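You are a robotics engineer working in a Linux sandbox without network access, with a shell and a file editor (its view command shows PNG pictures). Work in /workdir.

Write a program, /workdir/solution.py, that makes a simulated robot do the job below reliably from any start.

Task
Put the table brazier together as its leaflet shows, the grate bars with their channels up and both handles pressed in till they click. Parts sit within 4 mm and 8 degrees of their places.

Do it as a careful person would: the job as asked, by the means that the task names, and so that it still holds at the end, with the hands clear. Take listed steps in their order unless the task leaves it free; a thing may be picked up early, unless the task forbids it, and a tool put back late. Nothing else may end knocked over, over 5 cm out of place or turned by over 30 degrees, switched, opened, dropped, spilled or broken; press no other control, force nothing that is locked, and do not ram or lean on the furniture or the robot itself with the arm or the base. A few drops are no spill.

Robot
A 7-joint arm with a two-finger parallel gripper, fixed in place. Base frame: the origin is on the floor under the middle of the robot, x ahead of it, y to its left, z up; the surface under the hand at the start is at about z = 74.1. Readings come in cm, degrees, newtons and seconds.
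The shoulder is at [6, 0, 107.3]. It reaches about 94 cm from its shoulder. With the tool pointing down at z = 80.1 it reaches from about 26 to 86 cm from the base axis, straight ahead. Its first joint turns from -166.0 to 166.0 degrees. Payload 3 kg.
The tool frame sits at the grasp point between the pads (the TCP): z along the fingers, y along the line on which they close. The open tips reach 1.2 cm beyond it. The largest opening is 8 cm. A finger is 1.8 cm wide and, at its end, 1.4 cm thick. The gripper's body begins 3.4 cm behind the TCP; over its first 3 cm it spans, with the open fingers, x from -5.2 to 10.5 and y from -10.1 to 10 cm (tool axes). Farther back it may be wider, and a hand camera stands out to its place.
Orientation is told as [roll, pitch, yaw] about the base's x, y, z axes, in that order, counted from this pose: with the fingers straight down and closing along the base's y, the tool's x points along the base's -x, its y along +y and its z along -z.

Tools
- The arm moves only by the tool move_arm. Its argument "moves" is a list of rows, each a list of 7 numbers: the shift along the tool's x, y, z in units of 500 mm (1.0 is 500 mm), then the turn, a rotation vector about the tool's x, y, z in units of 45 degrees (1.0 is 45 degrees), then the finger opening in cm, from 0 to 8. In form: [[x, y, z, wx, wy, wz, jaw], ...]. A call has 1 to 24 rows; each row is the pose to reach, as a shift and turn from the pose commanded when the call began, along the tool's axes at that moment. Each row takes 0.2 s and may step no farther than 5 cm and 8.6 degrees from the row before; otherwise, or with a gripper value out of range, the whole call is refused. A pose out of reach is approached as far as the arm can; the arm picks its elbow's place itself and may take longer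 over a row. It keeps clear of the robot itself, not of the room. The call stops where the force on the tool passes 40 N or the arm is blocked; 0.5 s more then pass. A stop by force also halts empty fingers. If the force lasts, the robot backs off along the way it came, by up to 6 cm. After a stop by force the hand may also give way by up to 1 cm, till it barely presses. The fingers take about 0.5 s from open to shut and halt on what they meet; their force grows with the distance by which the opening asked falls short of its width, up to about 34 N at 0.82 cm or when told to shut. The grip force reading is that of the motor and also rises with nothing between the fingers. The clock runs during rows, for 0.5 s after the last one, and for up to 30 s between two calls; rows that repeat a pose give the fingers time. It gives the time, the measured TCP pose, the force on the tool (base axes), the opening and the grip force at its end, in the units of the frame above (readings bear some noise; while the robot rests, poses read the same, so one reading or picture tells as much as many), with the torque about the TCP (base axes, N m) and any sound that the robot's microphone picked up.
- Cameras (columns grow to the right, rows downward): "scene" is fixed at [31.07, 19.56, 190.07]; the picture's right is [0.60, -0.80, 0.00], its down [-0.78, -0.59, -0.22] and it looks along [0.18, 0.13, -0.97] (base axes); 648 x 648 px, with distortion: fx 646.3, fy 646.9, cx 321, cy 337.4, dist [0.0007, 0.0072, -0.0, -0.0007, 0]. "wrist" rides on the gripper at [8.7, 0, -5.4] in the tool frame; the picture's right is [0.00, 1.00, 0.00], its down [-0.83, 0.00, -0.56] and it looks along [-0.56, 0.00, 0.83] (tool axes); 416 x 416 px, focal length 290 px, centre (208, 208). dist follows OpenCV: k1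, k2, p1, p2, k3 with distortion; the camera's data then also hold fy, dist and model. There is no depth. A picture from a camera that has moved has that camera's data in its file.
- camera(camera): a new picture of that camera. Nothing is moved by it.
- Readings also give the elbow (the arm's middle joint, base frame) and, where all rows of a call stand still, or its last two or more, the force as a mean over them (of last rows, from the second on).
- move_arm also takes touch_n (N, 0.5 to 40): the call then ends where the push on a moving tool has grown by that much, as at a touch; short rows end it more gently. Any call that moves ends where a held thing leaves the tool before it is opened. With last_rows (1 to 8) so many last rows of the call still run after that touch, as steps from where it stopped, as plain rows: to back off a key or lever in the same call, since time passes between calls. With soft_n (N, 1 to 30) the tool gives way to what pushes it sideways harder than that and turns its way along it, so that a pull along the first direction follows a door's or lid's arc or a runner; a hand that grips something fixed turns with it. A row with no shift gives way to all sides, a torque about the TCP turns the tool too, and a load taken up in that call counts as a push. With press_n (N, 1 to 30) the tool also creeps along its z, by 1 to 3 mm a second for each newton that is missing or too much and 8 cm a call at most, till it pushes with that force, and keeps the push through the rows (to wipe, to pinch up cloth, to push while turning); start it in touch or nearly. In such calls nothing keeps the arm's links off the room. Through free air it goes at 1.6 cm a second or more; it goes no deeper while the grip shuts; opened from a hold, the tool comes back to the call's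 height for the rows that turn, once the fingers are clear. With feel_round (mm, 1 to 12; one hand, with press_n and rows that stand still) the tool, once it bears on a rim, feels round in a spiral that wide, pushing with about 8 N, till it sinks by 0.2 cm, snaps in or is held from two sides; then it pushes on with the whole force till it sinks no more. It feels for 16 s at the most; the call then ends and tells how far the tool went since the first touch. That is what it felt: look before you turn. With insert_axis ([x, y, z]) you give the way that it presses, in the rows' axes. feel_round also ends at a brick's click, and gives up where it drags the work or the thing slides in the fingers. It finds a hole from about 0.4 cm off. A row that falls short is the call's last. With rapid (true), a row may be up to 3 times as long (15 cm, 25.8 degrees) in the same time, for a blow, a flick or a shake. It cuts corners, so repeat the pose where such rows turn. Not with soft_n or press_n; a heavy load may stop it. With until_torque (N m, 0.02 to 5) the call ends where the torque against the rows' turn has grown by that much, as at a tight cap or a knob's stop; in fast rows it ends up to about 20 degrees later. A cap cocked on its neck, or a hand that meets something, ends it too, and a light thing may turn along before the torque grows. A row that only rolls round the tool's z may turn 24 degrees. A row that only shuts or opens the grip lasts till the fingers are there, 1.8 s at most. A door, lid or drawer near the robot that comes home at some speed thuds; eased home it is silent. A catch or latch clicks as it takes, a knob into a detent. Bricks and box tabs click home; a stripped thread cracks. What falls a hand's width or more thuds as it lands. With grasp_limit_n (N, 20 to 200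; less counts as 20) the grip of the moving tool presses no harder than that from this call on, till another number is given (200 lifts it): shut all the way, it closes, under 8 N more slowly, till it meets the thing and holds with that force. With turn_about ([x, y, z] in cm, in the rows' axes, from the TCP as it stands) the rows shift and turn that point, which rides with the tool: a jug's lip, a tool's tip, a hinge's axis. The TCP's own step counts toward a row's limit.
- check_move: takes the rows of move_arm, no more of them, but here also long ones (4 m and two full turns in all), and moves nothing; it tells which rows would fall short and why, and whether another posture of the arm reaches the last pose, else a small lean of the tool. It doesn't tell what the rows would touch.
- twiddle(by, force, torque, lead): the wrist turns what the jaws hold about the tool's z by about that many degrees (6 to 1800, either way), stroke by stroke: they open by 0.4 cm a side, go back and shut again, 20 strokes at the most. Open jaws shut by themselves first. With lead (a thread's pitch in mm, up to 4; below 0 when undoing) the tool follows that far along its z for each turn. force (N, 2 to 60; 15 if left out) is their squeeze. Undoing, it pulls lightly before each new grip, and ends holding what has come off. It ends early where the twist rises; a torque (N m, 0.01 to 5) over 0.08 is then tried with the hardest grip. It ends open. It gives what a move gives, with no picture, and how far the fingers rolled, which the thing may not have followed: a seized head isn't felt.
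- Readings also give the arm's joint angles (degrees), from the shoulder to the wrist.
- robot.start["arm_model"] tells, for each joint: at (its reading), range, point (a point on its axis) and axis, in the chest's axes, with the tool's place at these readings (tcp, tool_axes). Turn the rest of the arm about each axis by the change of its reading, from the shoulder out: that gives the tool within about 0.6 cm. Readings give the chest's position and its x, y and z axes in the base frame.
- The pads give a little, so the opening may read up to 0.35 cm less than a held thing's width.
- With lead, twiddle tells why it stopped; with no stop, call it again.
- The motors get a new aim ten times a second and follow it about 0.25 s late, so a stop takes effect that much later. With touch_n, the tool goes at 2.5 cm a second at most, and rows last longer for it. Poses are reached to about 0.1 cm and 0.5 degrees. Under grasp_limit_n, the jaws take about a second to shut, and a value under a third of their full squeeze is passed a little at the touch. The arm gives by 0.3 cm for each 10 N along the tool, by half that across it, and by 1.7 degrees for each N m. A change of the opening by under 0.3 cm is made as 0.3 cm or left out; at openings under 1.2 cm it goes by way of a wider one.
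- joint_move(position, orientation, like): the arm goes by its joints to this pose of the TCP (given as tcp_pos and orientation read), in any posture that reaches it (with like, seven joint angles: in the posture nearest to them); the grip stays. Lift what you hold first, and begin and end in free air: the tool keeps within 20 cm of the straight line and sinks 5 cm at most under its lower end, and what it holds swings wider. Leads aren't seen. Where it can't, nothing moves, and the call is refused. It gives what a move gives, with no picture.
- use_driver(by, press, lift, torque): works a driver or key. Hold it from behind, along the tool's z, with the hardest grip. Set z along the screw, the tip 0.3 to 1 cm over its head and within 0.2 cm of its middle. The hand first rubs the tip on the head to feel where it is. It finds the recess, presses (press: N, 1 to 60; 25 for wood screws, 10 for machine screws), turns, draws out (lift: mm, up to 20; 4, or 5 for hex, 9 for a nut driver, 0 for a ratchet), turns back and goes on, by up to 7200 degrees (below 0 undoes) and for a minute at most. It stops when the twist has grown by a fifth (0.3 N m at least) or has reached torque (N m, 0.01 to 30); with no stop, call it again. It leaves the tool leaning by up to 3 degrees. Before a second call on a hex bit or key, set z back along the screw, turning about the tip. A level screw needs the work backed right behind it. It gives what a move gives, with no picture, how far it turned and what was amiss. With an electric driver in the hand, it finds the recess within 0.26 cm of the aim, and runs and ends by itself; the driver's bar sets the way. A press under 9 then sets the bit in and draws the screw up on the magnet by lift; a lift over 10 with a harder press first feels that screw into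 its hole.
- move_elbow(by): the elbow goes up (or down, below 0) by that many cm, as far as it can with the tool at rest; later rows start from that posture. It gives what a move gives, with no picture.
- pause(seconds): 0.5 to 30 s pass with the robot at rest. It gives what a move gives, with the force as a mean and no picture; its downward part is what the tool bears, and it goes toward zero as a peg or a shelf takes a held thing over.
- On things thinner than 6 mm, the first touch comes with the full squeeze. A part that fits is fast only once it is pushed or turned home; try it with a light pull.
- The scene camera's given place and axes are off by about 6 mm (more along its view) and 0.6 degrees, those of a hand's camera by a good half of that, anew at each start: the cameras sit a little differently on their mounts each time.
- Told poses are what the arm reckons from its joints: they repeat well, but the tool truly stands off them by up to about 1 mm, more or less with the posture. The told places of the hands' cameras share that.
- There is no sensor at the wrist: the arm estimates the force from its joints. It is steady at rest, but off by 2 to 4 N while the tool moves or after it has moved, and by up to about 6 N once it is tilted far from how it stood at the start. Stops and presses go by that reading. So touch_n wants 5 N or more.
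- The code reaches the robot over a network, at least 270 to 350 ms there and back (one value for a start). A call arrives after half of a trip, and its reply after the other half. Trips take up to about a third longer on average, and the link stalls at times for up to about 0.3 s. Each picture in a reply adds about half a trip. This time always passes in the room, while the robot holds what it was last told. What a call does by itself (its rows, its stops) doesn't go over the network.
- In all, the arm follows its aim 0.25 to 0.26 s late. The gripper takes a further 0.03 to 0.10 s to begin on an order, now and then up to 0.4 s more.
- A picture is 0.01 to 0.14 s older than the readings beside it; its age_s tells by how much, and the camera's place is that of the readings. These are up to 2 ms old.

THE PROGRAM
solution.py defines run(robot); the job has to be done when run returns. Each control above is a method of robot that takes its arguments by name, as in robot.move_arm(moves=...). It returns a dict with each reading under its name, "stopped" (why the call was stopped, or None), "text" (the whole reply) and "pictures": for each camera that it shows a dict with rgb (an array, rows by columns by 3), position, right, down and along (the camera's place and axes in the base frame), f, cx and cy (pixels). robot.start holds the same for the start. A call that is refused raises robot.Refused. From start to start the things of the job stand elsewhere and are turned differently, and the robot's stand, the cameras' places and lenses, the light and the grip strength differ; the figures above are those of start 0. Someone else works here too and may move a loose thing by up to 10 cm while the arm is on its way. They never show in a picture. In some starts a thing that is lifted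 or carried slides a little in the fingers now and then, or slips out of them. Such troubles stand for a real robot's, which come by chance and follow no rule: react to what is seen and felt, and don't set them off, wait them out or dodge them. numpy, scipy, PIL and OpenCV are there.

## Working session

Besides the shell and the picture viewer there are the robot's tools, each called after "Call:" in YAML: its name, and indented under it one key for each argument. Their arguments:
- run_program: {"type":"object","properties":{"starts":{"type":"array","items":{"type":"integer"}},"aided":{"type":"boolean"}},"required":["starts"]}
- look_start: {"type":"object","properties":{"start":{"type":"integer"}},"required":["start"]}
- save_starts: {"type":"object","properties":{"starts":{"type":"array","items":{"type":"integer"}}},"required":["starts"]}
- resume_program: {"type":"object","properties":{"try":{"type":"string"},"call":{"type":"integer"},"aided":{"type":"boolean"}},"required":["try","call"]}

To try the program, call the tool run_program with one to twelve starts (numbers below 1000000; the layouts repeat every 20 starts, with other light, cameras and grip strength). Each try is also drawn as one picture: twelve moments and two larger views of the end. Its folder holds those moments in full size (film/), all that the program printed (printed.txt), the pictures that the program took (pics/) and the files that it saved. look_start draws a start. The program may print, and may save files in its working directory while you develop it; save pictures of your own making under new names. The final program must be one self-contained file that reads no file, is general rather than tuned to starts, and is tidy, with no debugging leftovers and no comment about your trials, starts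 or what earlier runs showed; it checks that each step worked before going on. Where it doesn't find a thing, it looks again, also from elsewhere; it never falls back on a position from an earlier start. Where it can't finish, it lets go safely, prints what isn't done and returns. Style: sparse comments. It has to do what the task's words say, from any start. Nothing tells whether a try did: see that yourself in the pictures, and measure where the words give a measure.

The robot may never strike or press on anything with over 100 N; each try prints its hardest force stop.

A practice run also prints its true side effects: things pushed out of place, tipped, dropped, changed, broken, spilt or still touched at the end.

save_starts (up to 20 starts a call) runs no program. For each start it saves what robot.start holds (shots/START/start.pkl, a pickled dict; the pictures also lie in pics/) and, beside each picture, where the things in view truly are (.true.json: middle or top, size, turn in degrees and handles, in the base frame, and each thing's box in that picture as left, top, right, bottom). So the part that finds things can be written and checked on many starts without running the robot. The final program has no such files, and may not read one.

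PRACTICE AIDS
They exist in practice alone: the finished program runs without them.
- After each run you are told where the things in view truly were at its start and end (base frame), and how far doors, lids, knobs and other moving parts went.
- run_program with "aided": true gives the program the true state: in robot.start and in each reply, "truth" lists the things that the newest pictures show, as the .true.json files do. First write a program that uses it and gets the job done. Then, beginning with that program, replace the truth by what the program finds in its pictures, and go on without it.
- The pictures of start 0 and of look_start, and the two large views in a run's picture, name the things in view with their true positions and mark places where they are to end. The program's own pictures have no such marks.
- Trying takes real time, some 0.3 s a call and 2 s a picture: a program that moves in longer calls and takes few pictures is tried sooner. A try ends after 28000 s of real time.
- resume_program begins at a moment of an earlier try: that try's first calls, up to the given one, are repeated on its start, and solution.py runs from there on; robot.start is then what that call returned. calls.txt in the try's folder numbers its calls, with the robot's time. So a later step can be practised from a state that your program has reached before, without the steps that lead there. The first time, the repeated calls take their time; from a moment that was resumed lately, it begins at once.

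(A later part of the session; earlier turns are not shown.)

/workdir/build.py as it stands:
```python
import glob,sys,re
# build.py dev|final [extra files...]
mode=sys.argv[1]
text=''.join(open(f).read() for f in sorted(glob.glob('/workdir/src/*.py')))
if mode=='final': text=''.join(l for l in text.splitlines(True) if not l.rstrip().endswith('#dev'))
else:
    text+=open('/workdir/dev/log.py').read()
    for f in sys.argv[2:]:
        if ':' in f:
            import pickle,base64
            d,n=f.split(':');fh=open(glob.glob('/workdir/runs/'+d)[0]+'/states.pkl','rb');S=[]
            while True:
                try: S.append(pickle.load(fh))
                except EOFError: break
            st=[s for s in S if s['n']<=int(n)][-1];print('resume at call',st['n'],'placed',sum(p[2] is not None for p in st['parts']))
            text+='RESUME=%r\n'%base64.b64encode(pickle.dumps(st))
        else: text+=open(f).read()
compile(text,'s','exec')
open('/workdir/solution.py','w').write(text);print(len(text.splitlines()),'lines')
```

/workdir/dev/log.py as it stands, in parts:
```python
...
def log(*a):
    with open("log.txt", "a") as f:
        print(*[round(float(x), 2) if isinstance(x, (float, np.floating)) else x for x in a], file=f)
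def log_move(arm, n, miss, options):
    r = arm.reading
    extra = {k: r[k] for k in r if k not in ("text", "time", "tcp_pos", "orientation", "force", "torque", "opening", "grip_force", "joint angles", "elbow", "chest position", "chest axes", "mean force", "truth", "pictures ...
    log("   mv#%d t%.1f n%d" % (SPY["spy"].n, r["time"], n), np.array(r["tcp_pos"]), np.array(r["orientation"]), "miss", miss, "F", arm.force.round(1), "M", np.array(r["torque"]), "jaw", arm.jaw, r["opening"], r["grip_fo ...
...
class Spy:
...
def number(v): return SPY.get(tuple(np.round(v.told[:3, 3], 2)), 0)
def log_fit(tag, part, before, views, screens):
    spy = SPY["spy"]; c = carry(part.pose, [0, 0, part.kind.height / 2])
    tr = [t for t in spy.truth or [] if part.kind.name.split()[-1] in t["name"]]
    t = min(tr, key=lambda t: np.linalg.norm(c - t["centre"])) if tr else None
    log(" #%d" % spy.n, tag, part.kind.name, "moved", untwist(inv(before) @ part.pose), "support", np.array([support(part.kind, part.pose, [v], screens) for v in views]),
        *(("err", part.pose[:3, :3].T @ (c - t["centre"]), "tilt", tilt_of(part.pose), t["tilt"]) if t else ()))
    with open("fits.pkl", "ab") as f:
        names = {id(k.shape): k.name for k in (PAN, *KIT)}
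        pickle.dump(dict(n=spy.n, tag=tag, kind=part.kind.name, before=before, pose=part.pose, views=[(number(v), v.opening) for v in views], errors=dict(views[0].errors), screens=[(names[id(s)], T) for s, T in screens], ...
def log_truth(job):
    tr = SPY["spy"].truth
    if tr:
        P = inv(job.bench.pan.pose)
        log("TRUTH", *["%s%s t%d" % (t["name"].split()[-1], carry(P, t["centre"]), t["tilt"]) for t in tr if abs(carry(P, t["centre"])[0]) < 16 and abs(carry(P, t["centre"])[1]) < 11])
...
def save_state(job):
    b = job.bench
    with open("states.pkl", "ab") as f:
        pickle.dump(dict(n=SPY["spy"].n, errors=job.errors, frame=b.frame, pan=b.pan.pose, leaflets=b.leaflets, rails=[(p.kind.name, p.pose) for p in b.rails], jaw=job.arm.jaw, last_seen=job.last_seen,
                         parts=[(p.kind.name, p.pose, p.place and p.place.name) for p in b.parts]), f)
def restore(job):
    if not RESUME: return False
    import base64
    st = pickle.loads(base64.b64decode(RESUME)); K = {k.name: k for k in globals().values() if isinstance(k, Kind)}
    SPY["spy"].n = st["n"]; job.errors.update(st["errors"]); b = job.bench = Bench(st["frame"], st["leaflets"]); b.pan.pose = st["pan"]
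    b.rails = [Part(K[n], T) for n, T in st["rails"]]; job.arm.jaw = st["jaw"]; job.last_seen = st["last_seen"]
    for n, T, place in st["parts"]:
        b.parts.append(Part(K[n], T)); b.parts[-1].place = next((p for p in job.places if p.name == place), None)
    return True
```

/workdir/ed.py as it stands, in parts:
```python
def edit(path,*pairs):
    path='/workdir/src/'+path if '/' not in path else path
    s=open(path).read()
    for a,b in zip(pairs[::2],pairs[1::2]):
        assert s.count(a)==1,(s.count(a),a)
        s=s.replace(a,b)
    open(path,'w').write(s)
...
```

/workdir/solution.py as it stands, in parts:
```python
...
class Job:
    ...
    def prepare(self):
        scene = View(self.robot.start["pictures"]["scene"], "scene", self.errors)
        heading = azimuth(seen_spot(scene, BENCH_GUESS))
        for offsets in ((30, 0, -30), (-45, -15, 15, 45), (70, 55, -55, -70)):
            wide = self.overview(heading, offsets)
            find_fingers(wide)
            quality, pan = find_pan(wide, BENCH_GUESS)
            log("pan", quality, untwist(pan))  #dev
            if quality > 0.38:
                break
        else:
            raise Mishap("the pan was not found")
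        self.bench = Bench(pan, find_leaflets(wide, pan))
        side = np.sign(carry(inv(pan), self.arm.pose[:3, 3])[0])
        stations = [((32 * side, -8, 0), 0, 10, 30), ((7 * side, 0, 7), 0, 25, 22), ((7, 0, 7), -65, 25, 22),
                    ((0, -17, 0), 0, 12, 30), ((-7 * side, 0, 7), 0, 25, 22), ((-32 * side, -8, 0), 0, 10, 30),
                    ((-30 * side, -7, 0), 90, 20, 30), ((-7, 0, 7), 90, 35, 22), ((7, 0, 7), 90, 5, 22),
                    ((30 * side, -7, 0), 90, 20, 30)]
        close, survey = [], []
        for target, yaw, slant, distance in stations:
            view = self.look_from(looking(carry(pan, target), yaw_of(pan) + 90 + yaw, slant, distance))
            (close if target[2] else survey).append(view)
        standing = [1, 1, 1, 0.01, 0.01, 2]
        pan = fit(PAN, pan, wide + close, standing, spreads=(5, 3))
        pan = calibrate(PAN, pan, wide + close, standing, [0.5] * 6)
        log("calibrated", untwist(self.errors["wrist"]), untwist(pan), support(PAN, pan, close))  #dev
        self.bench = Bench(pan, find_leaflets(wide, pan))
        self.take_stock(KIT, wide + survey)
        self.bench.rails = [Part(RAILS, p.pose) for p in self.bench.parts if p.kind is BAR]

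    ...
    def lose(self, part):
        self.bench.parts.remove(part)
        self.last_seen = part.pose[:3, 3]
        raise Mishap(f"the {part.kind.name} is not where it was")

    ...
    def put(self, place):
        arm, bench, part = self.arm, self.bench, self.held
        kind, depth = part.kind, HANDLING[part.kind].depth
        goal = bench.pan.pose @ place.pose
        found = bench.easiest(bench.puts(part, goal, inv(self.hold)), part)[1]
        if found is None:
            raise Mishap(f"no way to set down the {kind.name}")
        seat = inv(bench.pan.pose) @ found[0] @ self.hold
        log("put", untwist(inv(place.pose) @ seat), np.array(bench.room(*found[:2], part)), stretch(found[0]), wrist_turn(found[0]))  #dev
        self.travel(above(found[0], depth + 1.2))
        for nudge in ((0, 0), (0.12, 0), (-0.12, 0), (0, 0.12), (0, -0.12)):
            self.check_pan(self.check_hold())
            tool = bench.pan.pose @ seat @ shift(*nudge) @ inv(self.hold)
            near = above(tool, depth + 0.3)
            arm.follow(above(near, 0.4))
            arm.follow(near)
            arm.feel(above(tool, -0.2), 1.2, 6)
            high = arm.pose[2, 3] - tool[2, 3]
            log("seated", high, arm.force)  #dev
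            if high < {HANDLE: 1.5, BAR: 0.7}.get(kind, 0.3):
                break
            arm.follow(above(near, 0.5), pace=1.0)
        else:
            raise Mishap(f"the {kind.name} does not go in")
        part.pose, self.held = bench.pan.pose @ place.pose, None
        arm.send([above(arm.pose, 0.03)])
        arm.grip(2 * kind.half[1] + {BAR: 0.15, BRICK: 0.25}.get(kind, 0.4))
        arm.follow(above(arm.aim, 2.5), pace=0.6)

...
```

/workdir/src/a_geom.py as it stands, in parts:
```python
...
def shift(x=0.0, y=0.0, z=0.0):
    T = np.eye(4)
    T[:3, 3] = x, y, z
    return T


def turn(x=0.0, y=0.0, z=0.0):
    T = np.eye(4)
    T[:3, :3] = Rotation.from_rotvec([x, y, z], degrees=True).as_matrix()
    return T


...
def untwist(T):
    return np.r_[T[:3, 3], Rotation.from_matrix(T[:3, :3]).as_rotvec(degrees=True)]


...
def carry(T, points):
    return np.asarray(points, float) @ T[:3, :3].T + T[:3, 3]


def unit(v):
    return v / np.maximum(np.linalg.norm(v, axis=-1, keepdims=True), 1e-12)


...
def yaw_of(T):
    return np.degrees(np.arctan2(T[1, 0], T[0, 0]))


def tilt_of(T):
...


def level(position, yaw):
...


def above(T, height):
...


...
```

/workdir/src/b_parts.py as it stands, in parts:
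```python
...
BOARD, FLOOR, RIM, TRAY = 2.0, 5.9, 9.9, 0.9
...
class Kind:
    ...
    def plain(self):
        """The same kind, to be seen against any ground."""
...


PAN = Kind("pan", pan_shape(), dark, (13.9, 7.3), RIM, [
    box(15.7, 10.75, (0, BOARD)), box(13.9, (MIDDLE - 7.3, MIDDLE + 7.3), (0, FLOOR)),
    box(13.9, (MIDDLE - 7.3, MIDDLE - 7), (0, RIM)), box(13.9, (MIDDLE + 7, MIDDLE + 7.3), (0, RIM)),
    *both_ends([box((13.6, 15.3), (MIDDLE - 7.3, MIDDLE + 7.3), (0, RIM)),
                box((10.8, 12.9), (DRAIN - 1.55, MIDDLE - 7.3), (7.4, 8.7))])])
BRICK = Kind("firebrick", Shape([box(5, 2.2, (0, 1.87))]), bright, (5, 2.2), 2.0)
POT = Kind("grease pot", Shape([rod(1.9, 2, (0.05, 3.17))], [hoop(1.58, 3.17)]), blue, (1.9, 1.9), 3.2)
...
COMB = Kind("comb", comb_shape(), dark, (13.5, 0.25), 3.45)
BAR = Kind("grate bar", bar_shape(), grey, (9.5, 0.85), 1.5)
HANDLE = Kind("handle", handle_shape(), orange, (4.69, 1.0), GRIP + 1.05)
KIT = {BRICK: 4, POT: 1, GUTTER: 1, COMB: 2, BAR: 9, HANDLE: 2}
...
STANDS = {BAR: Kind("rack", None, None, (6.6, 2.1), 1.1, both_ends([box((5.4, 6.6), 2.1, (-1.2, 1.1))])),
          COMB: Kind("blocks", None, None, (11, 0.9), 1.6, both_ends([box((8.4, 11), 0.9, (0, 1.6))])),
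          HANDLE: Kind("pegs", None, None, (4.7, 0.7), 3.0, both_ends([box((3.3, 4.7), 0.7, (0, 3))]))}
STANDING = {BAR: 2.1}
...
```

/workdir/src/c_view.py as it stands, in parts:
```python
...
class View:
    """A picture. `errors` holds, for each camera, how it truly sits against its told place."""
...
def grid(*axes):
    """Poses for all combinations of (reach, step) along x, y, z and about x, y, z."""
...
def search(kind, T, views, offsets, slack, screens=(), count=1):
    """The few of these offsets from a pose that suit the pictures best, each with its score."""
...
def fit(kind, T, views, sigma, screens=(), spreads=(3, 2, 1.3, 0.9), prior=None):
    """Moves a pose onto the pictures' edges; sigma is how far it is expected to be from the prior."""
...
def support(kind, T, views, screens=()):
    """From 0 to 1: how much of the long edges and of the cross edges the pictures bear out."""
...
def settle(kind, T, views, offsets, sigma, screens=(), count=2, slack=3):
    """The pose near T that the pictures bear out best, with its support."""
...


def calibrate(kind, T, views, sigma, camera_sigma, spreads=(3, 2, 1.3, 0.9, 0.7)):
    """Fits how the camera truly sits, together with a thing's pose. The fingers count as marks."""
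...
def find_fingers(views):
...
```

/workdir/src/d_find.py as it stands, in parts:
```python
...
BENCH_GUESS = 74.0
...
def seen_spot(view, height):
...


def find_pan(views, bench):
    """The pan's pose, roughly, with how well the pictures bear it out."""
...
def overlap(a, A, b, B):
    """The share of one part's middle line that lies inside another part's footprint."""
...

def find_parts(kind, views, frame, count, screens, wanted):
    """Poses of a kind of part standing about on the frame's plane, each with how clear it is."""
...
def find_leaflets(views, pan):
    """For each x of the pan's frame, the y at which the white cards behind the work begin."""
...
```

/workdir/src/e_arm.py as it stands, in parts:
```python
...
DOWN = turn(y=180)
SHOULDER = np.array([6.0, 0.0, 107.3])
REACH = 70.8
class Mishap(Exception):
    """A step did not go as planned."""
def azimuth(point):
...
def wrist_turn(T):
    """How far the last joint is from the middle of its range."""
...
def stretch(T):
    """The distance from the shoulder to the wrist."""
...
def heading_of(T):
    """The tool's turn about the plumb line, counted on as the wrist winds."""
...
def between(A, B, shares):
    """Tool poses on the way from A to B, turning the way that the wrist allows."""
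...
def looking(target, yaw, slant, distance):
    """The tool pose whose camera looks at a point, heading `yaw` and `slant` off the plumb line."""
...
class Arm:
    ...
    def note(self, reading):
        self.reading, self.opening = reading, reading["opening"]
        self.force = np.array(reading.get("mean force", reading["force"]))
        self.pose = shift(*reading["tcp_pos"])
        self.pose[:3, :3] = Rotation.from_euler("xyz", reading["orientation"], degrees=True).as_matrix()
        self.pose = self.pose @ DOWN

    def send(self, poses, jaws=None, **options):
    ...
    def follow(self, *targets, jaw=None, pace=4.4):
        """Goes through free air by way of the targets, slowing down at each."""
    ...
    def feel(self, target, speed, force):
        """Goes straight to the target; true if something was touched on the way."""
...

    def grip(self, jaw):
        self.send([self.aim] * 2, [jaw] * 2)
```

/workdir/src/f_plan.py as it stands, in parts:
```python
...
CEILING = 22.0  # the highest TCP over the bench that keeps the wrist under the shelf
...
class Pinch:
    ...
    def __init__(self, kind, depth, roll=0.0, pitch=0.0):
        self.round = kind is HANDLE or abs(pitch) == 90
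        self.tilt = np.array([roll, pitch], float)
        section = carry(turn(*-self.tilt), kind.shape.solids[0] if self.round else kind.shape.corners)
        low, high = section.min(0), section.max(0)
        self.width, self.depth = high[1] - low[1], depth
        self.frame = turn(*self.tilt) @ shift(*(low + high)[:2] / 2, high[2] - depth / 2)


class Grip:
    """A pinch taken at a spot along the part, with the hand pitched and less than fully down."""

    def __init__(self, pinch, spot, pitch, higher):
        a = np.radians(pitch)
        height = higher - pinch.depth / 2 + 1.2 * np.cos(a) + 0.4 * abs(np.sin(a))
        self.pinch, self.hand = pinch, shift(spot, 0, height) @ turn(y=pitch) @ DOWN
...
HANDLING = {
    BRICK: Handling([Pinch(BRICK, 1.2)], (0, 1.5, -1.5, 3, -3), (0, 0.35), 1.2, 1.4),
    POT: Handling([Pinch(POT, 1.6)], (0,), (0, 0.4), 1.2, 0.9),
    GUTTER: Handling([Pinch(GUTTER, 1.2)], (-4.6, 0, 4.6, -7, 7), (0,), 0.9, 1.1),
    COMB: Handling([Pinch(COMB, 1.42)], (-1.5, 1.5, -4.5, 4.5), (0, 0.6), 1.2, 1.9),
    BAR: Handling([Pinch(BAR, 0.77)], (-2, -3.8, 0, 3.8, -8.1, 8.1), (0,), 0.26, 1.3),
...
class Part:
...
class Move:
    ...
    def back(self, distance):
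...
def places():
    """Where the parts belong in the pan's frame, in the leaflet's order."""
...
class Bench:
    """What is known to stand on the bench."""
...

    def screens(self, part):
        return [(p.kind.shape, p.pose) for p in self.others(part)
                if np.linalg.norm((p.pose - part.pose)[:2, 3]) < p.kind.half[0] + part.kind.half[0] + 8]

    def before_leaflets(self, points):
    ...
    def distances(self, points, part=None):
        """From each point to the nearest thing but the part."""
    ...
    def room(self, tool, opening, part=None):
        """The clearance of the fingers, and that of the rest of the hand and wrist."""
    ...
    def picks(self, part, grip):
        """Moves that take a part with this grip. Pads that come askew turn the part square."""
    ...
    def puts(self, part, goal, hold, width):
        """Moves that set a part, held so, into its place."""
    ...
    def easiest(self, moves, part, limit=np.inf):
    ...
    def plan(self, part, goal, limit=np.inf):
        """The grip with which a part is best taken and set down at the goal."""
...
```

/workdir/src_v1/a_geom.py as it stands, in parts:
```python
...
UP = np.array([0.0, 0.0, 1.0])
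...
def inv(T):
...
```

```bash
cd /workdir && cat > src/g_job.py <<'E'


# ---------------------------------------------------------------- the job

# Camera stations in the pan's frame: target, heading, slant and distance.
STATIONS = [((32, -12, 0), 0, 8, 30), ((30, 1, 0), 0, 20, 30), ((7, 0, 7), 0, 25, 22), ((7, 0, 7), -65, 25, 22),
            ((0, -17, 0), 0, 12, 30), ((-7, 0, 7), 0, 25, 22), ((-30, 1, 0), 0, 20, 30), ((-32, -12, 0), 0, 8, 30),
            ((-30, -7, 0), 90, 20, 30), ((-7, 0, 7), 90, 35, 22), ((0, -17, 0), 90, 10, 30), ((7, 0, 7), 90, 5, 22),
            ((30, -7, 0), 90, 20, 30)]
UPRIGHT = [1, 1, 1, 0.01, 0.01, 2]
NUDGES = ((0, 0), (0, 0), (0.12, 0), (-0.12, 0), (0, 0.12), (0, -0.12))


class Job:
    def __init__(self, robot):
        self.robot, self.arm = robot, Arm(robot)
        self.errors = {"scene": np.eye(4), "wrist": np.eye(4)}
        self.places = places()
        self.bench = self.held = self.hold = self.pinch = None

    # -- moving

    def travel(self, target, jaw=None):
        """Goes to the target, with a load no higher than it takes to clear everything."""
        arm, bench = self.arm, self.bench
        jaw = arm.jaw if jaw is None or self.held else jaw
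        openings = {arm.opening} if self.held or abs(jaw - arm.opening) < 0.5 else {arm.opening, jaw}

        def free(T):
            gaps = [min(bench.room(T, opening, self.held)) for opening in openings]
            if self.held:
                gaps.append(bench.distances(carry(T @ self.hold, self.held.kind.shape.points), self.held).min())
            return min(gaps) > 1.0

        change = untwist(inv(arm.aim) @ target)
        shares = np.linspace(0, 1, int(np.linalg.norm(change[:3]) / 2 + np.linalg.norm(change[3:]) / 8) + 3)
        low, top = min(arm.aim[2, 3], target[2, 3]), bench.frame[2, 3] + CEILING
        if not self.held and len(shares) > 11:
            low = max(low, top - 8)
        for height in [*np.arange(low, top, 1.5), top]:
            start, end = (above(T, max(0, height - T[2, 3])) for T in (arm.aim, target))
            if all(free(T) for T in between(start, end, shares)):
                break
        start = above(start, min(0, top - start[2, 3]))
        if jaw != arm.jaw and start[2, 3] > arm.aim[2, 3]:
            arm.follow(start)
        way = [T for T, other in ((start, arm.aim), (end, target)) if abs(T[2, 3] - other[2, 3]) > 0.2]
        arm.follow(*way, target, jaw=jaw)

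    def within_reach(self, pose):
        excess = wrist_turn(pose) - np.clip(wrist_turn(pose), -140, 140)
        pose = level(pose[:3, 3], -excess) @ shift(*-pose[:3, 3]) @ pose
        for _ in range(40):
            if stretch(pose) > REACH - 2:
                pose = shift(*unit(SHOULDER[:2] - pose[:2, 3])) @ pose
            elif min(self.bench.room(pose, 8)) < 1 and pose[2, 3] < self.bench.frame[2, 3] + CEILING - 1:
                pose = above(pose, 1)
            else:
                break
        return pose

    # -- looking

    def look(self):
        picture = self.robot.camera(camera="wrist")["pictures"]["wrist"]
        return View(picture, "wrist", self.errors, self.arm.opening)

    def look_from(self, pose):
        if self.bench:
            self.travel(self.within_reach(pose), 8)
        else:
            self.arm.follow(pose, jaw=8)
        return self.look()

    def look_along(self, part, yaw, aside, height):
        frame = level(part.centre, yaw)
        aside *= -np.sign(frame[:2, 1] @ frame[:2, 3])
        ahead = min(0, 6.5 - part.kind.half[0])
        return self.look_from(frame @ shift(ahead, aside, part.kind.height / 2 + height) @ DOWN)

    def overview(self, heading, offsets=(30, 0, -30)):
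        side = 1 if azimuth(self.arm.pose[:3, 3]) > heading else -1
        headings = [heading + side * a for a in offsets]
        targets = [carry(level([*SHOULDER[:2], BENCH_GUESS], a), [55, 0, 0]) for a in headings]
        return [self.look_from(looking(target, a, 28, 50)) for target, a in zip(targets, headings)]

    def tour(self, stations):
        frame = self.bench.frame
        order = 1 if carry(inv(frame), self.arm.pose[:3, 3])[0] > 0 else -1
        return [self.look_from(looking(carry(frame, target), yaw_of(frame) + 90 + yaw, slant, distance))
                for target, yaw, slant, distance in stations[::order]][::order]

    # -- keeping track of things

    def prepare(self):
        scene = View(self.robot.start["pictures"]["scene"], "scene", self.errors)
        heading = azimuth(seen_spot(scene, BENCH_GUESS))
        for offsets in ((30, 0, -30), (-45, -15, 15, 45), (70, 55, -55, -70)):
            wide = self.overview(heading, offsets)
            find_fingers(wide)
            quality, pan = find_pan(wide, BENCH_GUESS)
            log("pan", quality, untwist(pan))  #dev
            if quality > 0.38:
                break
        else:
            raise Mishap("the pan was not found")
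        self.bench = Bench(pan, find_leaflets(wide, pan))
        views = self.tour(STATIONS)
        close = [view for view, station in zip(views, STATIONS) if station[0][2]]
        pan = fit(PAN, pan, wide + close, UPRIGHT, spreads=(5, 3))
        pan = calibrate(PAN, pan, wide + close, UPRIGHT, [0.5] * 6)
        log("calibrated", untwist(self.errors["wrist"]), untwist(pan), support(PAN, pan, close))  #dev
        self.bench = Bench(pan, find_leaflets(wide, pan))
        self.take_stock(wide + [view for view in views if view not in close])

    def take_stock(self, views):
        """Adds the missing parts that the pictures show standing on the trays."""
        bench, found = self.bench, []

        def wanted(T):
            beside = (abs((inv(bench.pan.pose) @ T)[:2, 3]) > (15.7, 11.5)).any()
            return beside and bench.before_leaflets(T[:3, 3]) > 1

        for kind in filter(bench.lacks, KIT):
            frame = above(bench.frame, STANDING.get(kind, TRAY))
            screens = [(PAN.shape, bench.pan.pose)]
            found += [(q, kind, T) for q, T in find_parts(kind, views, frame, KIT[kind], screens, wanted)]
        for quality, kind, T in sorted(found, key=first, reverse=True):
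            taken = any(max(overlap(kind, T, p.kind, p.pose), overlap(p.kind, p.pose, kind, T)) > 0.3
                        for p in bench.parts)
            if quality > (0.64 if kind is BRICK else 0.41) and not taken and bench.lacks(kind):
                bench.parts.append(Part(kind, T))
                bench.stands += [Part(STANDS[kind], T)] if kind in STANDS else []
                log("stock", kind.name, quality, untwist(inv(bench.frame) @ T)[:3], tilt_of(T))  #dev

    def survey(self):
        """Finds the pan and all loose parts anew."""
        log("NOTE survey")  #dev
        bench = self.bench
        wide = self.find_pan_again()
        bench.parts, bench.stands = [p for p in bench.parts if p.place], []
        self.take_stock(wide + self.tour([station for station in STATIONS if not station[0][2]]))

    def find_pan_again(self):
        pan = self.bench.pan
        wide = self.overview(azimuth(pan.centre))
        if not self.check_pan(wide):
            screens = self.bench.screens(pan)
            tries = [settle(PAN, pan.pose @ turn(z=yaw), wide, grid((11, 0.5), (11, 0.5), 0, 0, 0, (4, 2)),
                            [1, 1, 0.01, 0.01, 0.01, 2], slack=4) for yaw in range(-30, 31, 10)]
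            self.bench.move_pan(max(tries, key=first)[1])
            log("NOTE pan refound", max(tries, key=first)[0])  #dev
        return wide

    def check_pan(self, views):
        pan = self.bench.pan
        screens = self.bench.screens(pan)
        quality, T = settle(PAN, pan.pose, views, grid((1, 0.1), (1, 0.1), 0, 0, 0, (3, 0.75)),
                            [0.1, 0.1, 0.001, 0.001, 0.001, 0.2], screens, 1)
        before = pan.pose  #dev
        if quality > 0.33:
            self.bench.move_pan(T)
        log_fit("pan", pan, before, views, screens, quality)  #dev
        return quality > 0.33

    def refit(self, part, views):
        """Finds a part near its known pose; false if the newest picture doesn't show it there."""
        screens = self.bench.screens(part)
        kind = part.kind.plain() if self.bench.over_pan(part) else part.kind
        sigma = (1, 1, 0.3, 5, 3, 3) if len(views) > 1 else (1, 1, 0.03, 0.7, 0.2, 3)
        offsets = grid((0.8, 0.1), (0.6, 0.075), 0, 0, 0, (1.5, 0.75))
        before = part.pose  #dev
        part.pose = settle(kind, part.pose, views, offsets, sigma, screens)[1]
        quality = support(kind, part.pose, views[-1:], screens)
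        log_fit("refit", part, before, views, screens, quality)  #dev
        return quality > (0.35 if kind.cue else 0.5)

    def check_hold(self):
        """Finds how the part sits in the fingers: it may be askew, or have slid."""
        part, pinch, view = self.held, self.pinch, self.look()
        kind, screens = part.kind.plain(), [(PAN.shape, self.bench.pan.pose)]
        frame = view.tool @ self.hold @ pinch.frame
        askew = np.degrees(np.arcsin((self.hold @ pinch.frame)[1, 2]))
        rolls, sigma = [askew], [0.15, 0.01, 0.15, 0.1, 2, 0.1]
        if pinch.round or self.arm.opening > pinch.width + 0.03:
            rolls = range(-10, 11, 2) if pinch.round else np.linspace(askew, 0, int(abs(askew) / 4) + 1)
            sigma = [0.15, 0.05, 0.15, 3, 2, 0.3]
        starts = [frame @ turn(x=roll) @ inv(pinch.frame) for roll in rolls]
        before = starts[len(starts) // 2]
        pads = view.tool @ shift(z=0.5)
        local = inv(pads) @ before
        slides = inv(local) @ shift(z=0.45) @ grid((0.3, 0.1), 0, (0.55, 0.08), 0, (9, 1)) @ local
        starts += [search(kind, before, [view], slides, 3, screens)[0][1]]
        starts += [pads @ shift(z=z) @ local for z in (0.3, 0.6)]

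        def merit(T):
            x, _, z, _, pitch, _ = untwist(inv(pads) @ T @ inv(local))
            return support(kind, T, [view], screens) - 0.02 * (3 * abs(x) + max(z, -4 * z) + abs(pitch) / 8)

        part.pose = max((fit(kind, T, [view], sigma, screens, (4, 2.5, 1.5)) for T in starts), key=merit)
        log_fit("hold", part, before, [view], screens, support(kind, part.pose, [view], screens))  #dev
        self.hold = inv(view.tool) @ part.pose
        return view

    # -- taking

    def choose(self, place):
        """The loose part that is easiest to bring to a place, and the grip for it."""
        bench, limit, best = self.bench, np.inf, None
        loose = [p for p in bench.parts if p.kind is place.kind and not p.place]
        for rank, part in enumerate(sorted(loose, key=lambda p: np.linalg.norm(p.centre - SHOULDER))):
            cost, grip = bench.plan(part, bench.pan.pose @ place.pose, limit - rank)
            if grip:
                limit, best = cost + rank, (part, grip)
        if best is None:
            raise Mishap(f"no {place.kind.name} is to be had")
        log("plan", limit, best[1].pinch.tilt, untwist(best[1].hand @ DOWN)[[0, 2, 4]])  #dev
        return best

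    def approach(self, part, grip):
        move = self.bench.easiest(self.bench.picks(part, grip), part)[1]
        if move is None:
            raise Mishap(f"the {part.kind.name} can't be taken as planned")
        log("   lean", tilt_of(move.tool @ DOWN), "wrist", wrist_turn(move.tool), stretch(move.tool), move.opening, np.array(self.bench.room(move.tool, move.opening, part)))  #dev
        return move

    def confirm(self, part, views):
        if not self.refit(part, views):
            self.bench.parts.remove(part)
            raise Mishap(f"the {part.kind.name} is not where it was")

    def pick(self, part, grip):
        arm, pinch, name = self.arm, grip.pinch, part.kind.name
        clear = pinch.depth + 0.5
        views = [self.look_along(part, heading_of(self.approach(part, grip).tool), 4, 8)]
        self.confirm(part, views)
        move = self.approach(part, grip)
        self.travel(move.back(clear + 1.5), max(move.opening, 4))
        self.confirm(part, views + [self.look()])
        move = self.approach(part, grip)
        if abs(untwist(inv(arm.aim) @ move.tool)[3:]).max() > 8:
            self.travel(move.back(clear + 1.5))
        arm.follow(move.back(clear), jaw=move.opening)
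        if not arm.feel(move.tool, 2.0, 7) or np.linalg.norm((arm.pose - move.tool)[:3, 3]) < 0.3:
            arm.grip(0)
        if arm.jaw or not pinch.width - 0.3 < arm.opening < max(pinch.width + 0.2, move.opening - 0.3):
            self.bench.failed.append(move.tool)
            arm.grip(move.opening)
            arm.follow(move.back(clear + 1), pace=1.0)
            raise Mishap(f"the fingers did not get round the {name}")
        self.held, self.pinch, self.hold = part, pinch, pinch.centred(inv(arm.pose) @ move.pose)
        arm.follow(above(arm.aim, 3), pace=1.0)
        if abs((self.hold @ pinch.frame)[1, 2]) > 0.06:
            self.check_hold()

    # -- putting

    def put(self, place):
        arm, bench, part = self.arm, self.bench, self.held
        kind, depth = part.kind, HANDLING[part.kind].seat
        move = bench.easiest(bench.puts(part, bench.pan.pose @ place.pose, self.hold, self.pinch.width), part)[1]
        if move is None:
            raise Mishap(f"the {kind.name} can't be set down as it is held")
        seat = inv(bench.pan.pose) @ move.pose
        log("put", untwist(inv(place.pose) @ seat), np.array(bench.room(move.tool, move.opening, part)), stretch(move.tool), wrist_turn(move.tool))  #dev
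        if kind is POT:
            self.travel(move.back(RIM - BOARD))
            self.check_hold()
        self.travel(above(move.pose @ inv(self.hold), depth + 1.3))
        slack = {HANDLE: 1.5, BAR: 0.95}.get(kind, 0.3)
        for attempt, nudge in enumerate(NUDGES):
            if not self.check_pan([self.check_hold()]):
                raise Mishap("the pan is not where it was")
            tool = bench.pan.pose @ seat @ shift(*nudge) @ inv(self.hold)
            arm.follow(above(tool, depth + 0.7))
            arm.follow(above(tool, depth + 0.3))
            arm.feel(above(tool, -0.2), 1.2, 6)
            log("seated", arm.pose[2, 3] - tool[2, 3], arm.force)  #dev
            if arm.pose[2, 3] > tool[2, 3] + slack and (kind is POT or attempt):
                arm.wriggle()
                log("seated", arm.pose[2, 3] - tool[2, 3], arm.force, "wriggled")  #dev
            if arm.pose[2, 3] < tool[2, 3] + slack:
                part.pose = bench.pan.pose @ place.pose
                return self.let_go(move.way)
            arm.follow(above(tool, depth + 1), pace=1.0)
        raise Mishap(f"the {kind.name} does not go in")

    def let_go(self, way=UP):
        arm, kind, self.held = self.arm, self.held.kind, None
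        arm.send([above(arm.pose, 0.03)])
        arm.grip(max(self.pinch.width, arm.opening) + {BAR: 0.15, BRICK: 0.25}.get(kind, 0.4))
        arm.follow(shift(*2.5 * way) @ arm.aim, pace=0.6)

    def press(self, part):
        """Presses a handle with the shut fingers till it clicks."""
        arm = self.arm
        tool = level(carry(part.pose, [0, 0, HANDLE.height + 1.2]), heading_of(arm.aim)) @ DOWN
        self.travel(above(tool, 2.5), 0.0)
        arm.heard = ""
        arm.feel(above(tool, -1), 1.2, 6)
        for _ in range(10):
            arm.send([above(arm.aim, -0.1), above(arm.aim, -0.2)], press_n=30)
            if arm.force[2] > 27:
                break
        log("pressed", arm.pose[2, 3] - tool[2, 3], arm.force, arm.heard)  #dev
        arm.follow(above(tool, 3), pace=1.0)

    def check_place(self, part, place):
        kind = part.kind
        view = self.look_along(part, heading_of(self.arm.aim), 3 * (kind in (COMB, HANDLE)), 6)
        self.check_pan([view])
        seen = self.refit(part, [view])
        off = untwist(inv(self.bench.pan.pose @ place.pose) @ part.pose)
        log("placed", place.name, seen, off)  #dev
        part.place = place

    def fill(self, place):
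        bench, kind = self.bench, place.kind
        log("=====", place.name)  #dev
        for _ in range(4):
            try:
                if bench.lacks(kind):
                    self.survey()
                part, grip = self.choose(place)
                self.pick(part, grip)
                self.put(place)
            except Mishap as mishap:
                log("MISHAP", mishap)  #dev
                if self.held or "had" in str(mishap):
                    save_state(self)  #dev
                    return False
                continue
            if kind is HANDLE:
                self.press(part)
            self.check_place(part, place)
            return True


def run(robot):
    robot = Spy(robot)  #dev
    job = Job(robot)
    job.prepare = (lambda: 0) if restore(job) else job.prepare  #dev
    job.prepare()
    for place in job.places:
        if not any(p.place is place for p in job.bench.parts):
            save_state(job)  #dev
            if not job.fill(place):
                break
    log_truth(job)  #dev
E
python3 - <<'E'
from ed import *
edit('f_plan.py','''high[2] - depth / 2)
''','''high[2] - depth / 2)

    def centred(self, hold):
        """A part's pose in the tool's frame once the pads have shut on it."""
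        F = hold @ self.frame
        x, y, z = (DOWN @ F)[:3, 2]
        lie = turn(y=np.degrees(np.arctan2(x, z))) @ turn(x=-np.degrees(np.arcsin(y)))
        return shift(F[0, 3], 0, F[2, 3]) @ DOWN @ lie @ inv(self.frame)
''','''    def screens(''','''    def lacks(self, kind):
        return sum(p.kind is kind for p in self.parts) < KIT[kind]

    def over_pan(self, part):
        return (abs(carry(inv(self.pan.pose), part.centre)[:2]) < (16, 11)).all()

    def move_pan(self, pose):
        change = pose @ inv(self.pan.pose)
        for part in [self.pan] + [p for p in self.parts if p.place]:
            part.pose = change @ part.pose

    def screens(''')
edit('e_arm.py','''        self.force = np''','''        self.heard += str(reading.get("heard") or "")
        self.force = np''','''    def grip(''','''    def wriggle(self):
        """Feels round, pressing lightly downward, till what is held sinks in."""
        self.send([self.aim] * 3, press_n=8, feel_round=2, insert_axis=[float(c) for c in -self.aim[2, :3]])
        self.aim = self.pose

    def grip(''')
edit('/workdir/dev/log.py','def log_fit(tag, part, before, views, screens):','def log_fit(tag, part, before, views, screens, quality):',
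'np.array([support(part.kind, part.pose, [v], screens) for v in views])','quality',
'rails=[(p.kind.name, p.pose) for p in b.rails], jaw=job.arm.jaw, last_seen=job.last_seen,','rails=[(p.kind.name, p.pose) for p in b.stands], jaw=job.arm.jaw, hold=job.hold, held=job.held and (b.parts.index(job.held), HANDLING[job.held.kind].pinches.index(job.pinch)),',
'b.rails = [','b.stands = [','; job.last_seen = st["last_seen"]','','for k in globals().values() if isinstance(k, Kind)','for k in (*KIT, *STANDS.values())',
'    return True','''    if st["held"]: job.held = b.parts[st["held"][0]]; job.pinch = HANDLING[job.held.kind].pinches[st["held"][1]]; job.hold = st["hold"]
    return True''')
E
cat > sm.py <<'E'
import sys,glob,re
import numpy as np
Q={}
for d in sorted(glob.glob('/workdir/runs/'+sys.argv[1])):
    out=[];cur='';n=0;t=0;last=''
    def add(s):
        global last
        out.append((f'[{cur}] ' if cur!=last else '')+f'#{n} {s}');last=cur
    for l in open(d+'/log.txt'):
        if l.startswith('====='): cur=l[6:].strip().replace('grate ','').replace('fire','').replace('grease ','')
        m=re.search(r'#(\d+)',l)
        if m: n=m.group(1)
        if l.startswith('MISHAP'): add(l[7:60].strip())
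        m=re.search(r'#\d+ (\w+) (.*) moved \[(.*?)\] support ([\d.]+)',l)
        if m:
            v=np.array(m.group(3).split(),float);Q.setdefault((m.group(1),m.group(2)),[]).append(float(m.group(4)))
            if m.group(1)=='hold' and(abs(v[0])>.3 or abs(v[2])>.25 or abs(v[4])>2.5): add(f'slide {v[0]:.1f},{v[2]:.1f},{v[4]:.0f}')
            if m.group(1)=='pan' and(abs(v[:2]).max()>.2 or abs(v[5])>.7): add(f'pan {v[0]:.1f},{v[1]:.1f},{v[5]:.1f}')
        if l.startswith('seated') and float(l.split()[1])>(.95 if 'bar' in cur else 1.5 if 'handle' in cur else .3): add(f'high {l.split()[1]}'+'w'*('wrig' in l))
        if l.startswith('placed'):
            v=np.array(re.search(r'\[(.*?)\]',l).group(1).split(),float)
            if np.linalg.norm(v[:3])>.25 or abs(v[3:5]).max()>3 or 'False' in l: add(f'off {v[:4].round(1).tolist()}'+' unseen'*('False' in l))
        if 'heard' in l: add(l.split("heard':")[-1].strip(" '}\n")[:20])
        if l.startswith('NOTE'): add(l[5:90].strip())
    print(d.split('/')[-1],f'(end {cur} #{n})','|','; '.join(out)[:int(sys.argv[3]) if sys.argv[3:] else 900])
if sys.argv[2:3]==['q']:
    for k in sorted(Q): print(k,len(Q[k]),np.percentile(Q[k],[0,5,50]).round(2),end='; ')
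E
python3 build.py dev
```

```text
1456 lines
```

Call:
run_program:
  starts: [7,25,40,41,43,46,48]
  aided: true

```text
start 7: the program ran to its end; ended at 573 s after 313 calls; force stops 0; side effects: none; picture: runs/017_start7/film.png
truly, at the start (base frame, cm): brazier pan middle [58.5, 14.6, 79.9], turned -84.0 degrees; grate bar middle [39.9, 47.5, 77.8], turned 6.0 degrees; grate bar middle [43.3, 47.9, 77.8], turned 6.0 degrees; grate bar middle [46.6, 48.2, 77.8], turned 6.0 degrees; grate bar middle [50.0, 48.6, 77.8], turned 6.0 degrees; grate bar middle [53.4, 49.0, 77.8], turned 6.0 degrees; grate bar middle [56.8, 49.3, 77.8], turned 6.0 degrees; grate bar middle [60.2, 49.7, 77.8], turned 6.0 degrees; grate bar middle [63.5, 50.0, 77.8], turned 6.0 degrees; grate bar middle [66.9, 50.4, 77.8], turned 6.0 degrees; grate comb middle [40.6, 14.1, 77.6], turned -84.0 degrees; grate comb middle [44.4, 14.5, 77.6], turned -84.0 degrees; grease gutter middle [36.2, 13.7, 76.8], turned -84.0 degrees; small firebrick middle [41.1, -23.2, 76.8], turned 144.0 degrees; small firebrick middle [50.7, -18.0, 76.9], turned -176.0 degrees; small firebrick middle [58.2, -24.5, 76.9], turned 6.0 degrees
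truly, at the end (base frame, cm): brazier pan middle [60.1, 14.7, 79.9], turned -81.0 degrees; grate bar middle [63.2, 3.1, 86.2], turned -82.0 degrees; grate bar middle [62.7, 6.1, 86.2], turned -81.0 degrees; grate bar middle [62.3, 9.0, 86.2], turned -81.0 degrees; grate bar middle [61.8, 12.0, 86.2], turned -82.0 degrees; grate bar middle [53.4, 49.0, 77.8], turned 6.0 degrees; grate bar middle [56.8, 49.3, 77.8], turned 6.0 degrees; grate bar middle [60.2, 49.7, 77.8], turned 6.0 degrees; grate bar middle [63.6, 50.0, 77.8], turned 6.0 degrees; grate bar middle [66.9, 50.4, 77.8], turned 6.0 degrees; grate comb middle [68.2, 15.9, 84.8], turned -81.0 degrees; grate comb middle [56.5, 14.2, 84.8], turned -81.0 degrees; grease gutter middle [52.3, 13.5, 83.7], turned -81.0 degrees; small firebrick middle [60.8, 24.3, 81.9], turned 99.0 degrees; small firebrick middle [63.8, 5.8, 81.9], turned 99.0 degrees; small firebrick middle [61.8, 18.2, 81.9], turned -81.0 degrees

start 25: the program ran to its end; ended at 240 s after 120 calls; force stops 0; side effects: bz cup is still touched; picture: runs/017_start25/film.png
truly, at the start (base frame, cm): brazier pan middle [66.2, 4.1, 78.7], turned -90.0 degrees; grate bar middle [50.8, 34.6, 76.6], turned 12.0 degrees; grate bar middle [54.1, 35.3, 76.6], turned 12.0 degrees; grate bar middle [57.5, 36.0, 76.6], turned 12.0 degrees; grate bar middle [60.8, 36.7, 76.6], turned 12.0 degrees; grate bar middle [64.1, 37.4, 76.6], turned 12.0 degrees; grate bar middle [67.5, 38.2, 76.6], turned 12.0 degrees; grate bar middle [70.8, 38.9, 76.6], turned 12.0 degrees; grate bar middle [74.1, 39.6, 76.6], turned 12.0 degrees; grate bar middle [77.4, 40.3, 76.6], turned 12.0 degrees; grate comb middle [47.0, 4.3, 76.3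], turned -88.0 degrees; grate comb middle [50.8, 4.4, 76.3], turned -88.0 degrees; grease gutter middle [42.6, 4.1, 75.5], turned -88.0 degrees; small firebrick middle [48.7, -30.3, 75.6], turned 2.0 degrees; small firebrick middle [56.3, -30.0, 75.6], turned 2.0 degrees; small firebrick middle [63.9, -29.7, 75.6], turned 2.0 degrees
truly, at the end (base frame, cm): brazier pan middle [66.2, 4.1, 78.7], turned -90.0 degrees; grate bar middle [50.8, 34.6, 76.6], turned 12.0 degrees; grate bar middle [54.1, 35.3, 76.6], turned 12.0 degrees; grate bar middle [57.5, 36.0, 76.6], turned 12.0 degrees; grate bar middle [60.8, 36.7, 76.6], turned 12.0 degrees; grate bar middle [64.1, 37.4, 76.6], turned 12.0 degrees; grate bar middle [67.5, 38.2, 76.6], turned 12.0 degrees; grate bar middle [70.8, 38.9, 76.6], turned 12.0 degrees; grate bar middle [74.1, 39.6, 76.6], turned 12.0 degrees; grate bar middle [77.4, 40.3, 76.6], turned 12.0 degrees; grate comb middle [47.0, 4.3, 76.3], turned -88.0 degrees; grate comb middle [50.8, 4.4, 76.3], turned -88.0 degrees; grease gutter middle [42.6, 4.1, 75.5], turned -88.0 degrees; small firebrick middle [68.5, 13.5, 80.6], turned -90.0 degrees; small firebrick middle [68.6, 7.3, 80.6], turned -90.0 degrees; small firebrick middle [68.4, 1.0, 80.6], turned -90.0 degrees

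start 40: the program ran to its end; ended at 246 s after 123 calls; force stops 0; side effects: bz cup is still touched; picture: runs/017_start40/film.png
truly, at the start (base frame, cm): brazier pan middle [55.5, 39.6, 79.2], turned -48.0 degrees; grate bar middle [20.6, 48.5, 77.1], turned 54.0 degrees; grate bar middle [22.6, 51.2, 77.1], turned 54.0 degrees; grate bar middle [24.6, 54.0, 77.1], turned 54.0 degrees; grate bar middle [26.6, 56.7, 77.1], turned 54.0 degrees; grate bar middle [28.6, 59.5, 77.1], turned 54.0 degrees; grate bar middle [30.6, 62.3, 77.1], turned 54.0 degrees; grate bar middle [32.6, 65.0, 77.1], turned 54.0 degrees; grate bar middle [34.6, 67.8, 77.1], turned 54.0 degrees; grate bar middle [36.6, 70.5, 77.1], turned 54.0 degrees; grate comb middle [41.5, 27.0, 76.8], turned -51.0 degrees; grate comb middle [44.4, 29.4, 76.8], turned -51.0 degrees; grease gutter middle [38.1, 24.2, 76.0], turned -51.0 degrees; small firebrick middle [66.3, -3.3, 76.1], turned -121.0 degrees; small firebrick middle [68.7, 8.0, 76.1], turned 42.0 degrees; small firebrick middle [74.3, 13.1, 76.1], turned 42.0 degrees
truly, at the end (base frame, cm): brazier pan middle [55.5, 39.6, 79.2], turned -48.0 degrees; grate bar middle [20.6, 48.5, 77.1], turned 54.0 degrees; grate bar middle [22.6, 51.2, 77.1], turned 54.0 degrees; grate bar middle [24.6, 54.0, 77.1], turned 54.0 degrees; grate bar middle [26.6, 56.7, 77.1], turned 54.0 degrees; grate bar middle [28.6, 59.5, 77.1], turned 54.0 degrees; grate bar middle [30.6, 62.3, 77.1], turned 54.0 degrees; grate bar middle [32.6, 65.0, 77.1], turned 54.0 degrees; grate bar middle [34.6, 67.8, 77.1], turned 54.0 degrees; grate bar middle [36.6, 70.5, 77.1], turned 54.0 degrees; grate comb middle [41.5, 27.0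, 76.8], turned -51.0 degrees; grate comb middle [44.4, 29.4, 76.8], turned -51.0 degrees; grease gutter middle [38.1, 24.2, 76.0], turned -51.0 degrees; small firebrick middle [50.9, 48.0, 81.1], turned -48.0 degrees; small firebrick middle [63.5, 34.2, 81.1], turned -48.0 degrees; small firebrick middle [55.1, 43.4, 81.1], turned -48.0 degrees

start 41: the program ran to its end; ended at 636 s after 328 calls; force stops 0; side effects: none; picture: runs/017_start41/film.png
truly, at the start (base frame, cm): brazier pan middle [73.6, 15.1, 78.0], turned -94.0 degrees; grate bar middle [55.8, 51.7, 75.9], turned -14.0 degrees; grate bar middle [59.1, 50.9, 75.9], turned -14.0 degrees; grate bar middle [62.4, 50.0, 75.9], turned -14.0 degrees; grate bar middle [65.7, 49.2, 75.9], turned -14.0 degrees; grate bar middle [69.0, 48.4, 75.9], turned -14.0 degrees; grate bar middle [72.3, 47.5, 75.9], turned -14.0 degrees; grate bar middle [75.6, 46.7, 75.9], turned -14.0 degrees; grate bar middle [78.9, 45.9, 75.9], turned -14.0 degrees; grate bar middle [82.2, 45.0, 75.9], turned -14.0 degrees; grate comb middle [55.6, 17.4, 75.7], turned -93.0 degrees; grate comb middle [59.4, 17.2, 75.7], turned -93.0 degrees; grease gutter middle [51.2, 17.7, 74.8], turned -93.0 degrees; small firebrick middle [52.1, -15.3, 74.9], turned -104.0 degrees; small firebrick middle [60.5, -21.6, 74.9], turned -7.0 degrees; small firebrick middle [68.0, -22.5, 74.9], turned -7.0 degrees
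truly, at the end (base frame, cm): brazier pan middle [73.7, 15.1, 78.0], turned -94.0 degrees; grate bar middle [74.2, 3.1, 84.3], turned -95.0 degrees; grate bar middle [74.3, 6.0, 84.3], turned -95.0 degrees; grate bar middle [74.6, 9.1, 84.3], turned -95.0 degrees; grate bar middle [74.7, 12.0, 84.3], turned -95.0 degrees; grate bar middle [74.9, 15.0, 84.3], turned -95.0 degrees; grate bar middle [75.3, 18.0, 84.3], turned -95.0 degrees; grate bar middle [75.3, 21.0, 84.3], turned -95.0 degrees; grate bar middle [75.6, 24.0, 84.3], turned -95.0 degrees; grate bar middle [82.2, 45.0, 75.9], turned -14.0 degrees; grate comb middle [81.8, 14.5, 82.9], turned -94.0 degrees; grate comb middle [70.1, 15.4, 82.9], turned -94.0 degrees; grease gutter middle [65.7, 15.6, 81.7], turned -94.0 degrees; small firebrick middle [76.1, 18.1, 79.9], turned -94.0 degrees; small firebrick middle [76.6, 24.2, 79.9], turned -94.0 degrees; small firebrick middle [75.3, 5.6, 79.9], turned -94.0 degrees

start 43: the program ran to its end; ended at 273 s after 129 calls; force stops 0; side effects: none; picture: runs/017_start43/film.png
truly, at the start (base frame, cm): brazier pan middle [71.9, 10.4, 78.2], turned -85.0 degrees; grate bar middle [49.8, 39.0, 76.1], turned 8.0 degrees; grate bar middle [53.2, 39.4, 76.1], turned 8.0 degrees; grate bar middle [56.5, 39.9, 76.1], turned 8.0 degrees; grate bar middle [59.9, 40.4, 76.1], turned 8.0 degrees; grate bar middle [63.3, 40.8, 76.1], turned 8.0 degrees; grate bar middle [66.6, 41.3, 76.1], turned 8.0 degrees; grate bar middle [70.0, 41.8, 76.1], turned 8.0 degrees; grate bar middle [73.4, 42.2, 76.1], turned 8.0 degrees; grate bar middle [76.7, 42.7, 76.1], turned 8.0 degrees; grate comb middle [52.1, 8.6, 75.9], turned -86.0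 degrees; grate comb middle [55.9, 8.9, 75.9], turned -86.0 degrees; grease gutter middle [47.7, 8.4, 75.1], turned -86.0 degrees; small firebrick middle [56.9, -30.6, 75.2], turned -166.0 degrees; small firebrick middle [63.9, -23.9, 75.2], turned 4.0 degrees; small firebrick middle [77.2, -29.0, 75.2], turned -161.0 degrees
truly, at the end (base frame, cm): brazier pan middle [71.9, 10.4, 78.2], turned -85.0 degrees; grate bar middle [49.8, 39.0, 76.1], turned 8.0 degrees; grate bar middle [53.2, 39.4, 76.1], turned 8.0 degrees; grate bar middle [56.5, 39.9, 76.1], turned 8.0 degrees; grate bar middle [59.9, 40.4, 76.1], turned 8.0 degrees; grate bar middle [63.3, 40.8, 76.1], turned 8.0 degrees; grate bar middle [66.6, 41.3, 76.1], turned 8.0 degrees; grate bar middle [70.0, 41.8, 76.1], turned 8.0 degrees; grate bar middle [73.4, 42.2, 76.1], turned 8.0 degrees; grate bar middle [76.7, 42.7, 76.1], turned 8.0 degrees; grate comb middle [52.1, 8.6, 75.9], turned -86.0 degrees; grate comb middle [55.9, 8.9, 75.9], turned -86.0 degrees; grease gutter middle [47.7, 8.4, 75.1], turned -86.0 degrees; small firebrick middle [73.5, 19.9, 80.2], turned -85.0 degrees; small firebrick middle [74.9, 1.4, 80.2], turned -85.0 degrees; small firebrick middle [73.9, 13.6, 80.2], turned 95.0 degrees

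start 46: the program ran to its end; ended at 242 s after 121 calls; force stops 0; side effects: bz cup is still touched; picture: runs/017_start46/film.png
truly, at the start (base frame, cm): brazier pan middle [72.0, 19.1, 78.8], turned -94.0 degrees; grate bar middle [53.2, 48.8, 76.7], turned 2.0 degrees; grate bar middle [56.6, 48.9, 76.7], turned 2.0 degrees; grate bar middle [60.0, 49.0, 76.7], turned 2.0 degrees; grate bar middle [63.4, 49.1, 76.7], turned 2.0 degrees; grate bar middle [66.8, 49.2, 76.7], turned 2.0 degrees; grate bar middle [70.2, 49.3, 76.7], turned 2.0 degrees; grate bar middle [73.6, 49.4, 76.7], turned 2.0 degrees; grate bar middle [77.0, 49.5, 76.7], turned 2.0 degrees; grate bar middle [80.4, 49.6, 76.7], turned 2.0 degrees; grate comb middle [52.1, 19.8, 76.4], turned -93.0 degrees; grate comb middle [55.9, 19.7, 76.4], turned -93.0 degrees; grease gutter middle [47.7, 20.1, 75.6], turned -93.0 degrees; small firebrick middle [56.4, -18.7, 75.7], turned -170.0 degrees; small firebrick middle [64.9, -15.4, 75.7], turned -1.0 degrees; small firebrick middle [72.5, -15.5, 75.7], turned -1.0 degrees
truly, at the end (base frame, cm): brazier pan middle [72.0, 19.1, 78.8], turned -94.0 degrees; grate bar middle [53.2, 48.8, 76.7], turned 2.0 degrees; grate bar middle [56.6, 48.9, 76.7], turned 2.0 degrees; grate bar middle [60.0, 49.0, 76.7], turned 2.0 degrees; grate bar middle [63.4, 49.1, 76.7], turned 2.0 degrees; grate bar middle [66.8, 49.2, 76.7], turned 2.0 degrees; grate bar middle [70.2, 49.3, 76.7], turned 2.0 degrees; grate bar middle [73.6, 49.4, 76.7], turned 2.0 degrees; grate bar middle [77.0, 49.5, 76.7], turned 2.0 degrees; grate bar middle [80.4, 49.6, 76.7], turned 2.0 degrees; grate comb middle [52.1, 19.8, 76.4], turned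 -93.0 degrees; grate comb middle [55.9, 19.7, 76.4], turned -93.0 degrees; grease gutter middle [47.7, 20.1, 75.6], turned -93.0 degrees; small firebrick middle [75.0, 28.2, 80.7], turned 86.0 degrees; small firebrick middle [73.6, 9.6, 80.7], turned -94.0 degrees; small firebrick middle [74.0, 15.8, 80.7], turned -94.0 degrees

start 48: the program ran to its end; ended at 765 s after 405 calls; force stops 0; side effects: none; picture: runs/017_start48/film.png
truly, at the start (base frame, cm): brazier pan middle [65.9, 24.3, 79.5], turned -85.0 degrees; grate bar middle [44.9, 56.2, 77.4], turned -5.0 degrees; grate bar middle [48.3, 55.9, 77.4], turned -5.0 degrees; grate bar middle [51.7, 55.6, 77.4], turned -5.0 degrees; grate bar middle [55.1, 55.3, 77.4], turned -5.0 degrees; grate bar middle [58.5, 55.1, 77.4], turned -5.0 degrees; grate bar middle [61.9, 54.8, 77.4], turned -5.0 degrees; grate bar middle [65.2, 54.5, 77.4], turned -5.0 degrees; grate bar middle [68.6, 54.3, 77.4], turned -5.0 degrees; grate bar middle [72.0, 54.0, 77.4], turned -5.0 degrees; grate comb middle [45.9, 20.2, 77.2], turned -84.0 degrees; grate comb middle [49.7, 20.6, 77.2], turned -84.0 degrees; grease gutter middle [40.9, 22.7, 76.3], turned 99.0 degrees; small firebrick middle [48.8, -16.8, 76.4], turned 133.0 degrees; small firebrick middle [60.3, -16.6, 76.4], turned 8.0 degrees; small firebrick middle [67.4, -11.2, 76.4], turned 1.0 degrees
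truly, at the end (base frame, cm): brazier pan middle [66.0, 24.2, 79.5], turned -84.0 degrees; grate bar middle [68.4, 12.4, 85.8], turned -85.0 degrees; grate bar middle [68.1, 15.4, 85.8], turned -85.0 degrees; grate bar middle [67.8, 18.4, 85.8], turned -85.0 degrees; grate bar middle [67.6, 21.4, 85.8], turned -85.0 degrees; grate bar middle [67.3, 24.4, 85.8], turned -85.0 degrees; grate bar middle [67.0, 27.4, 85.8], turned -85.0 degrees; grate bar middle [66.8, 30.3, 85.8], turned -85.0 degrees; grate comb middle [74.1, 25.0, 84.4], turned -84.0 degrees; grate comb middle [62.4, 24.0, 84.4], turned -85.0 degrees; grease gutter middle [58.1, 23.5, 83.2], turned 96.0 degrees; small firebrick middle [69.1, 15.1, 81.4], turned -85.0 degrees; small firebrick middle [68.0, 27.6, 81.4], turned -84.0 degrees; small firebrick middle [68.5, 21.3, 81.4], turned -85.0 degrees; grease pot middle [58.1, 23.5, 78.1], turned 131.0 degrees; brazier handle middle [69.6, 9.9, 85.5], turned -85.0 degrees
```

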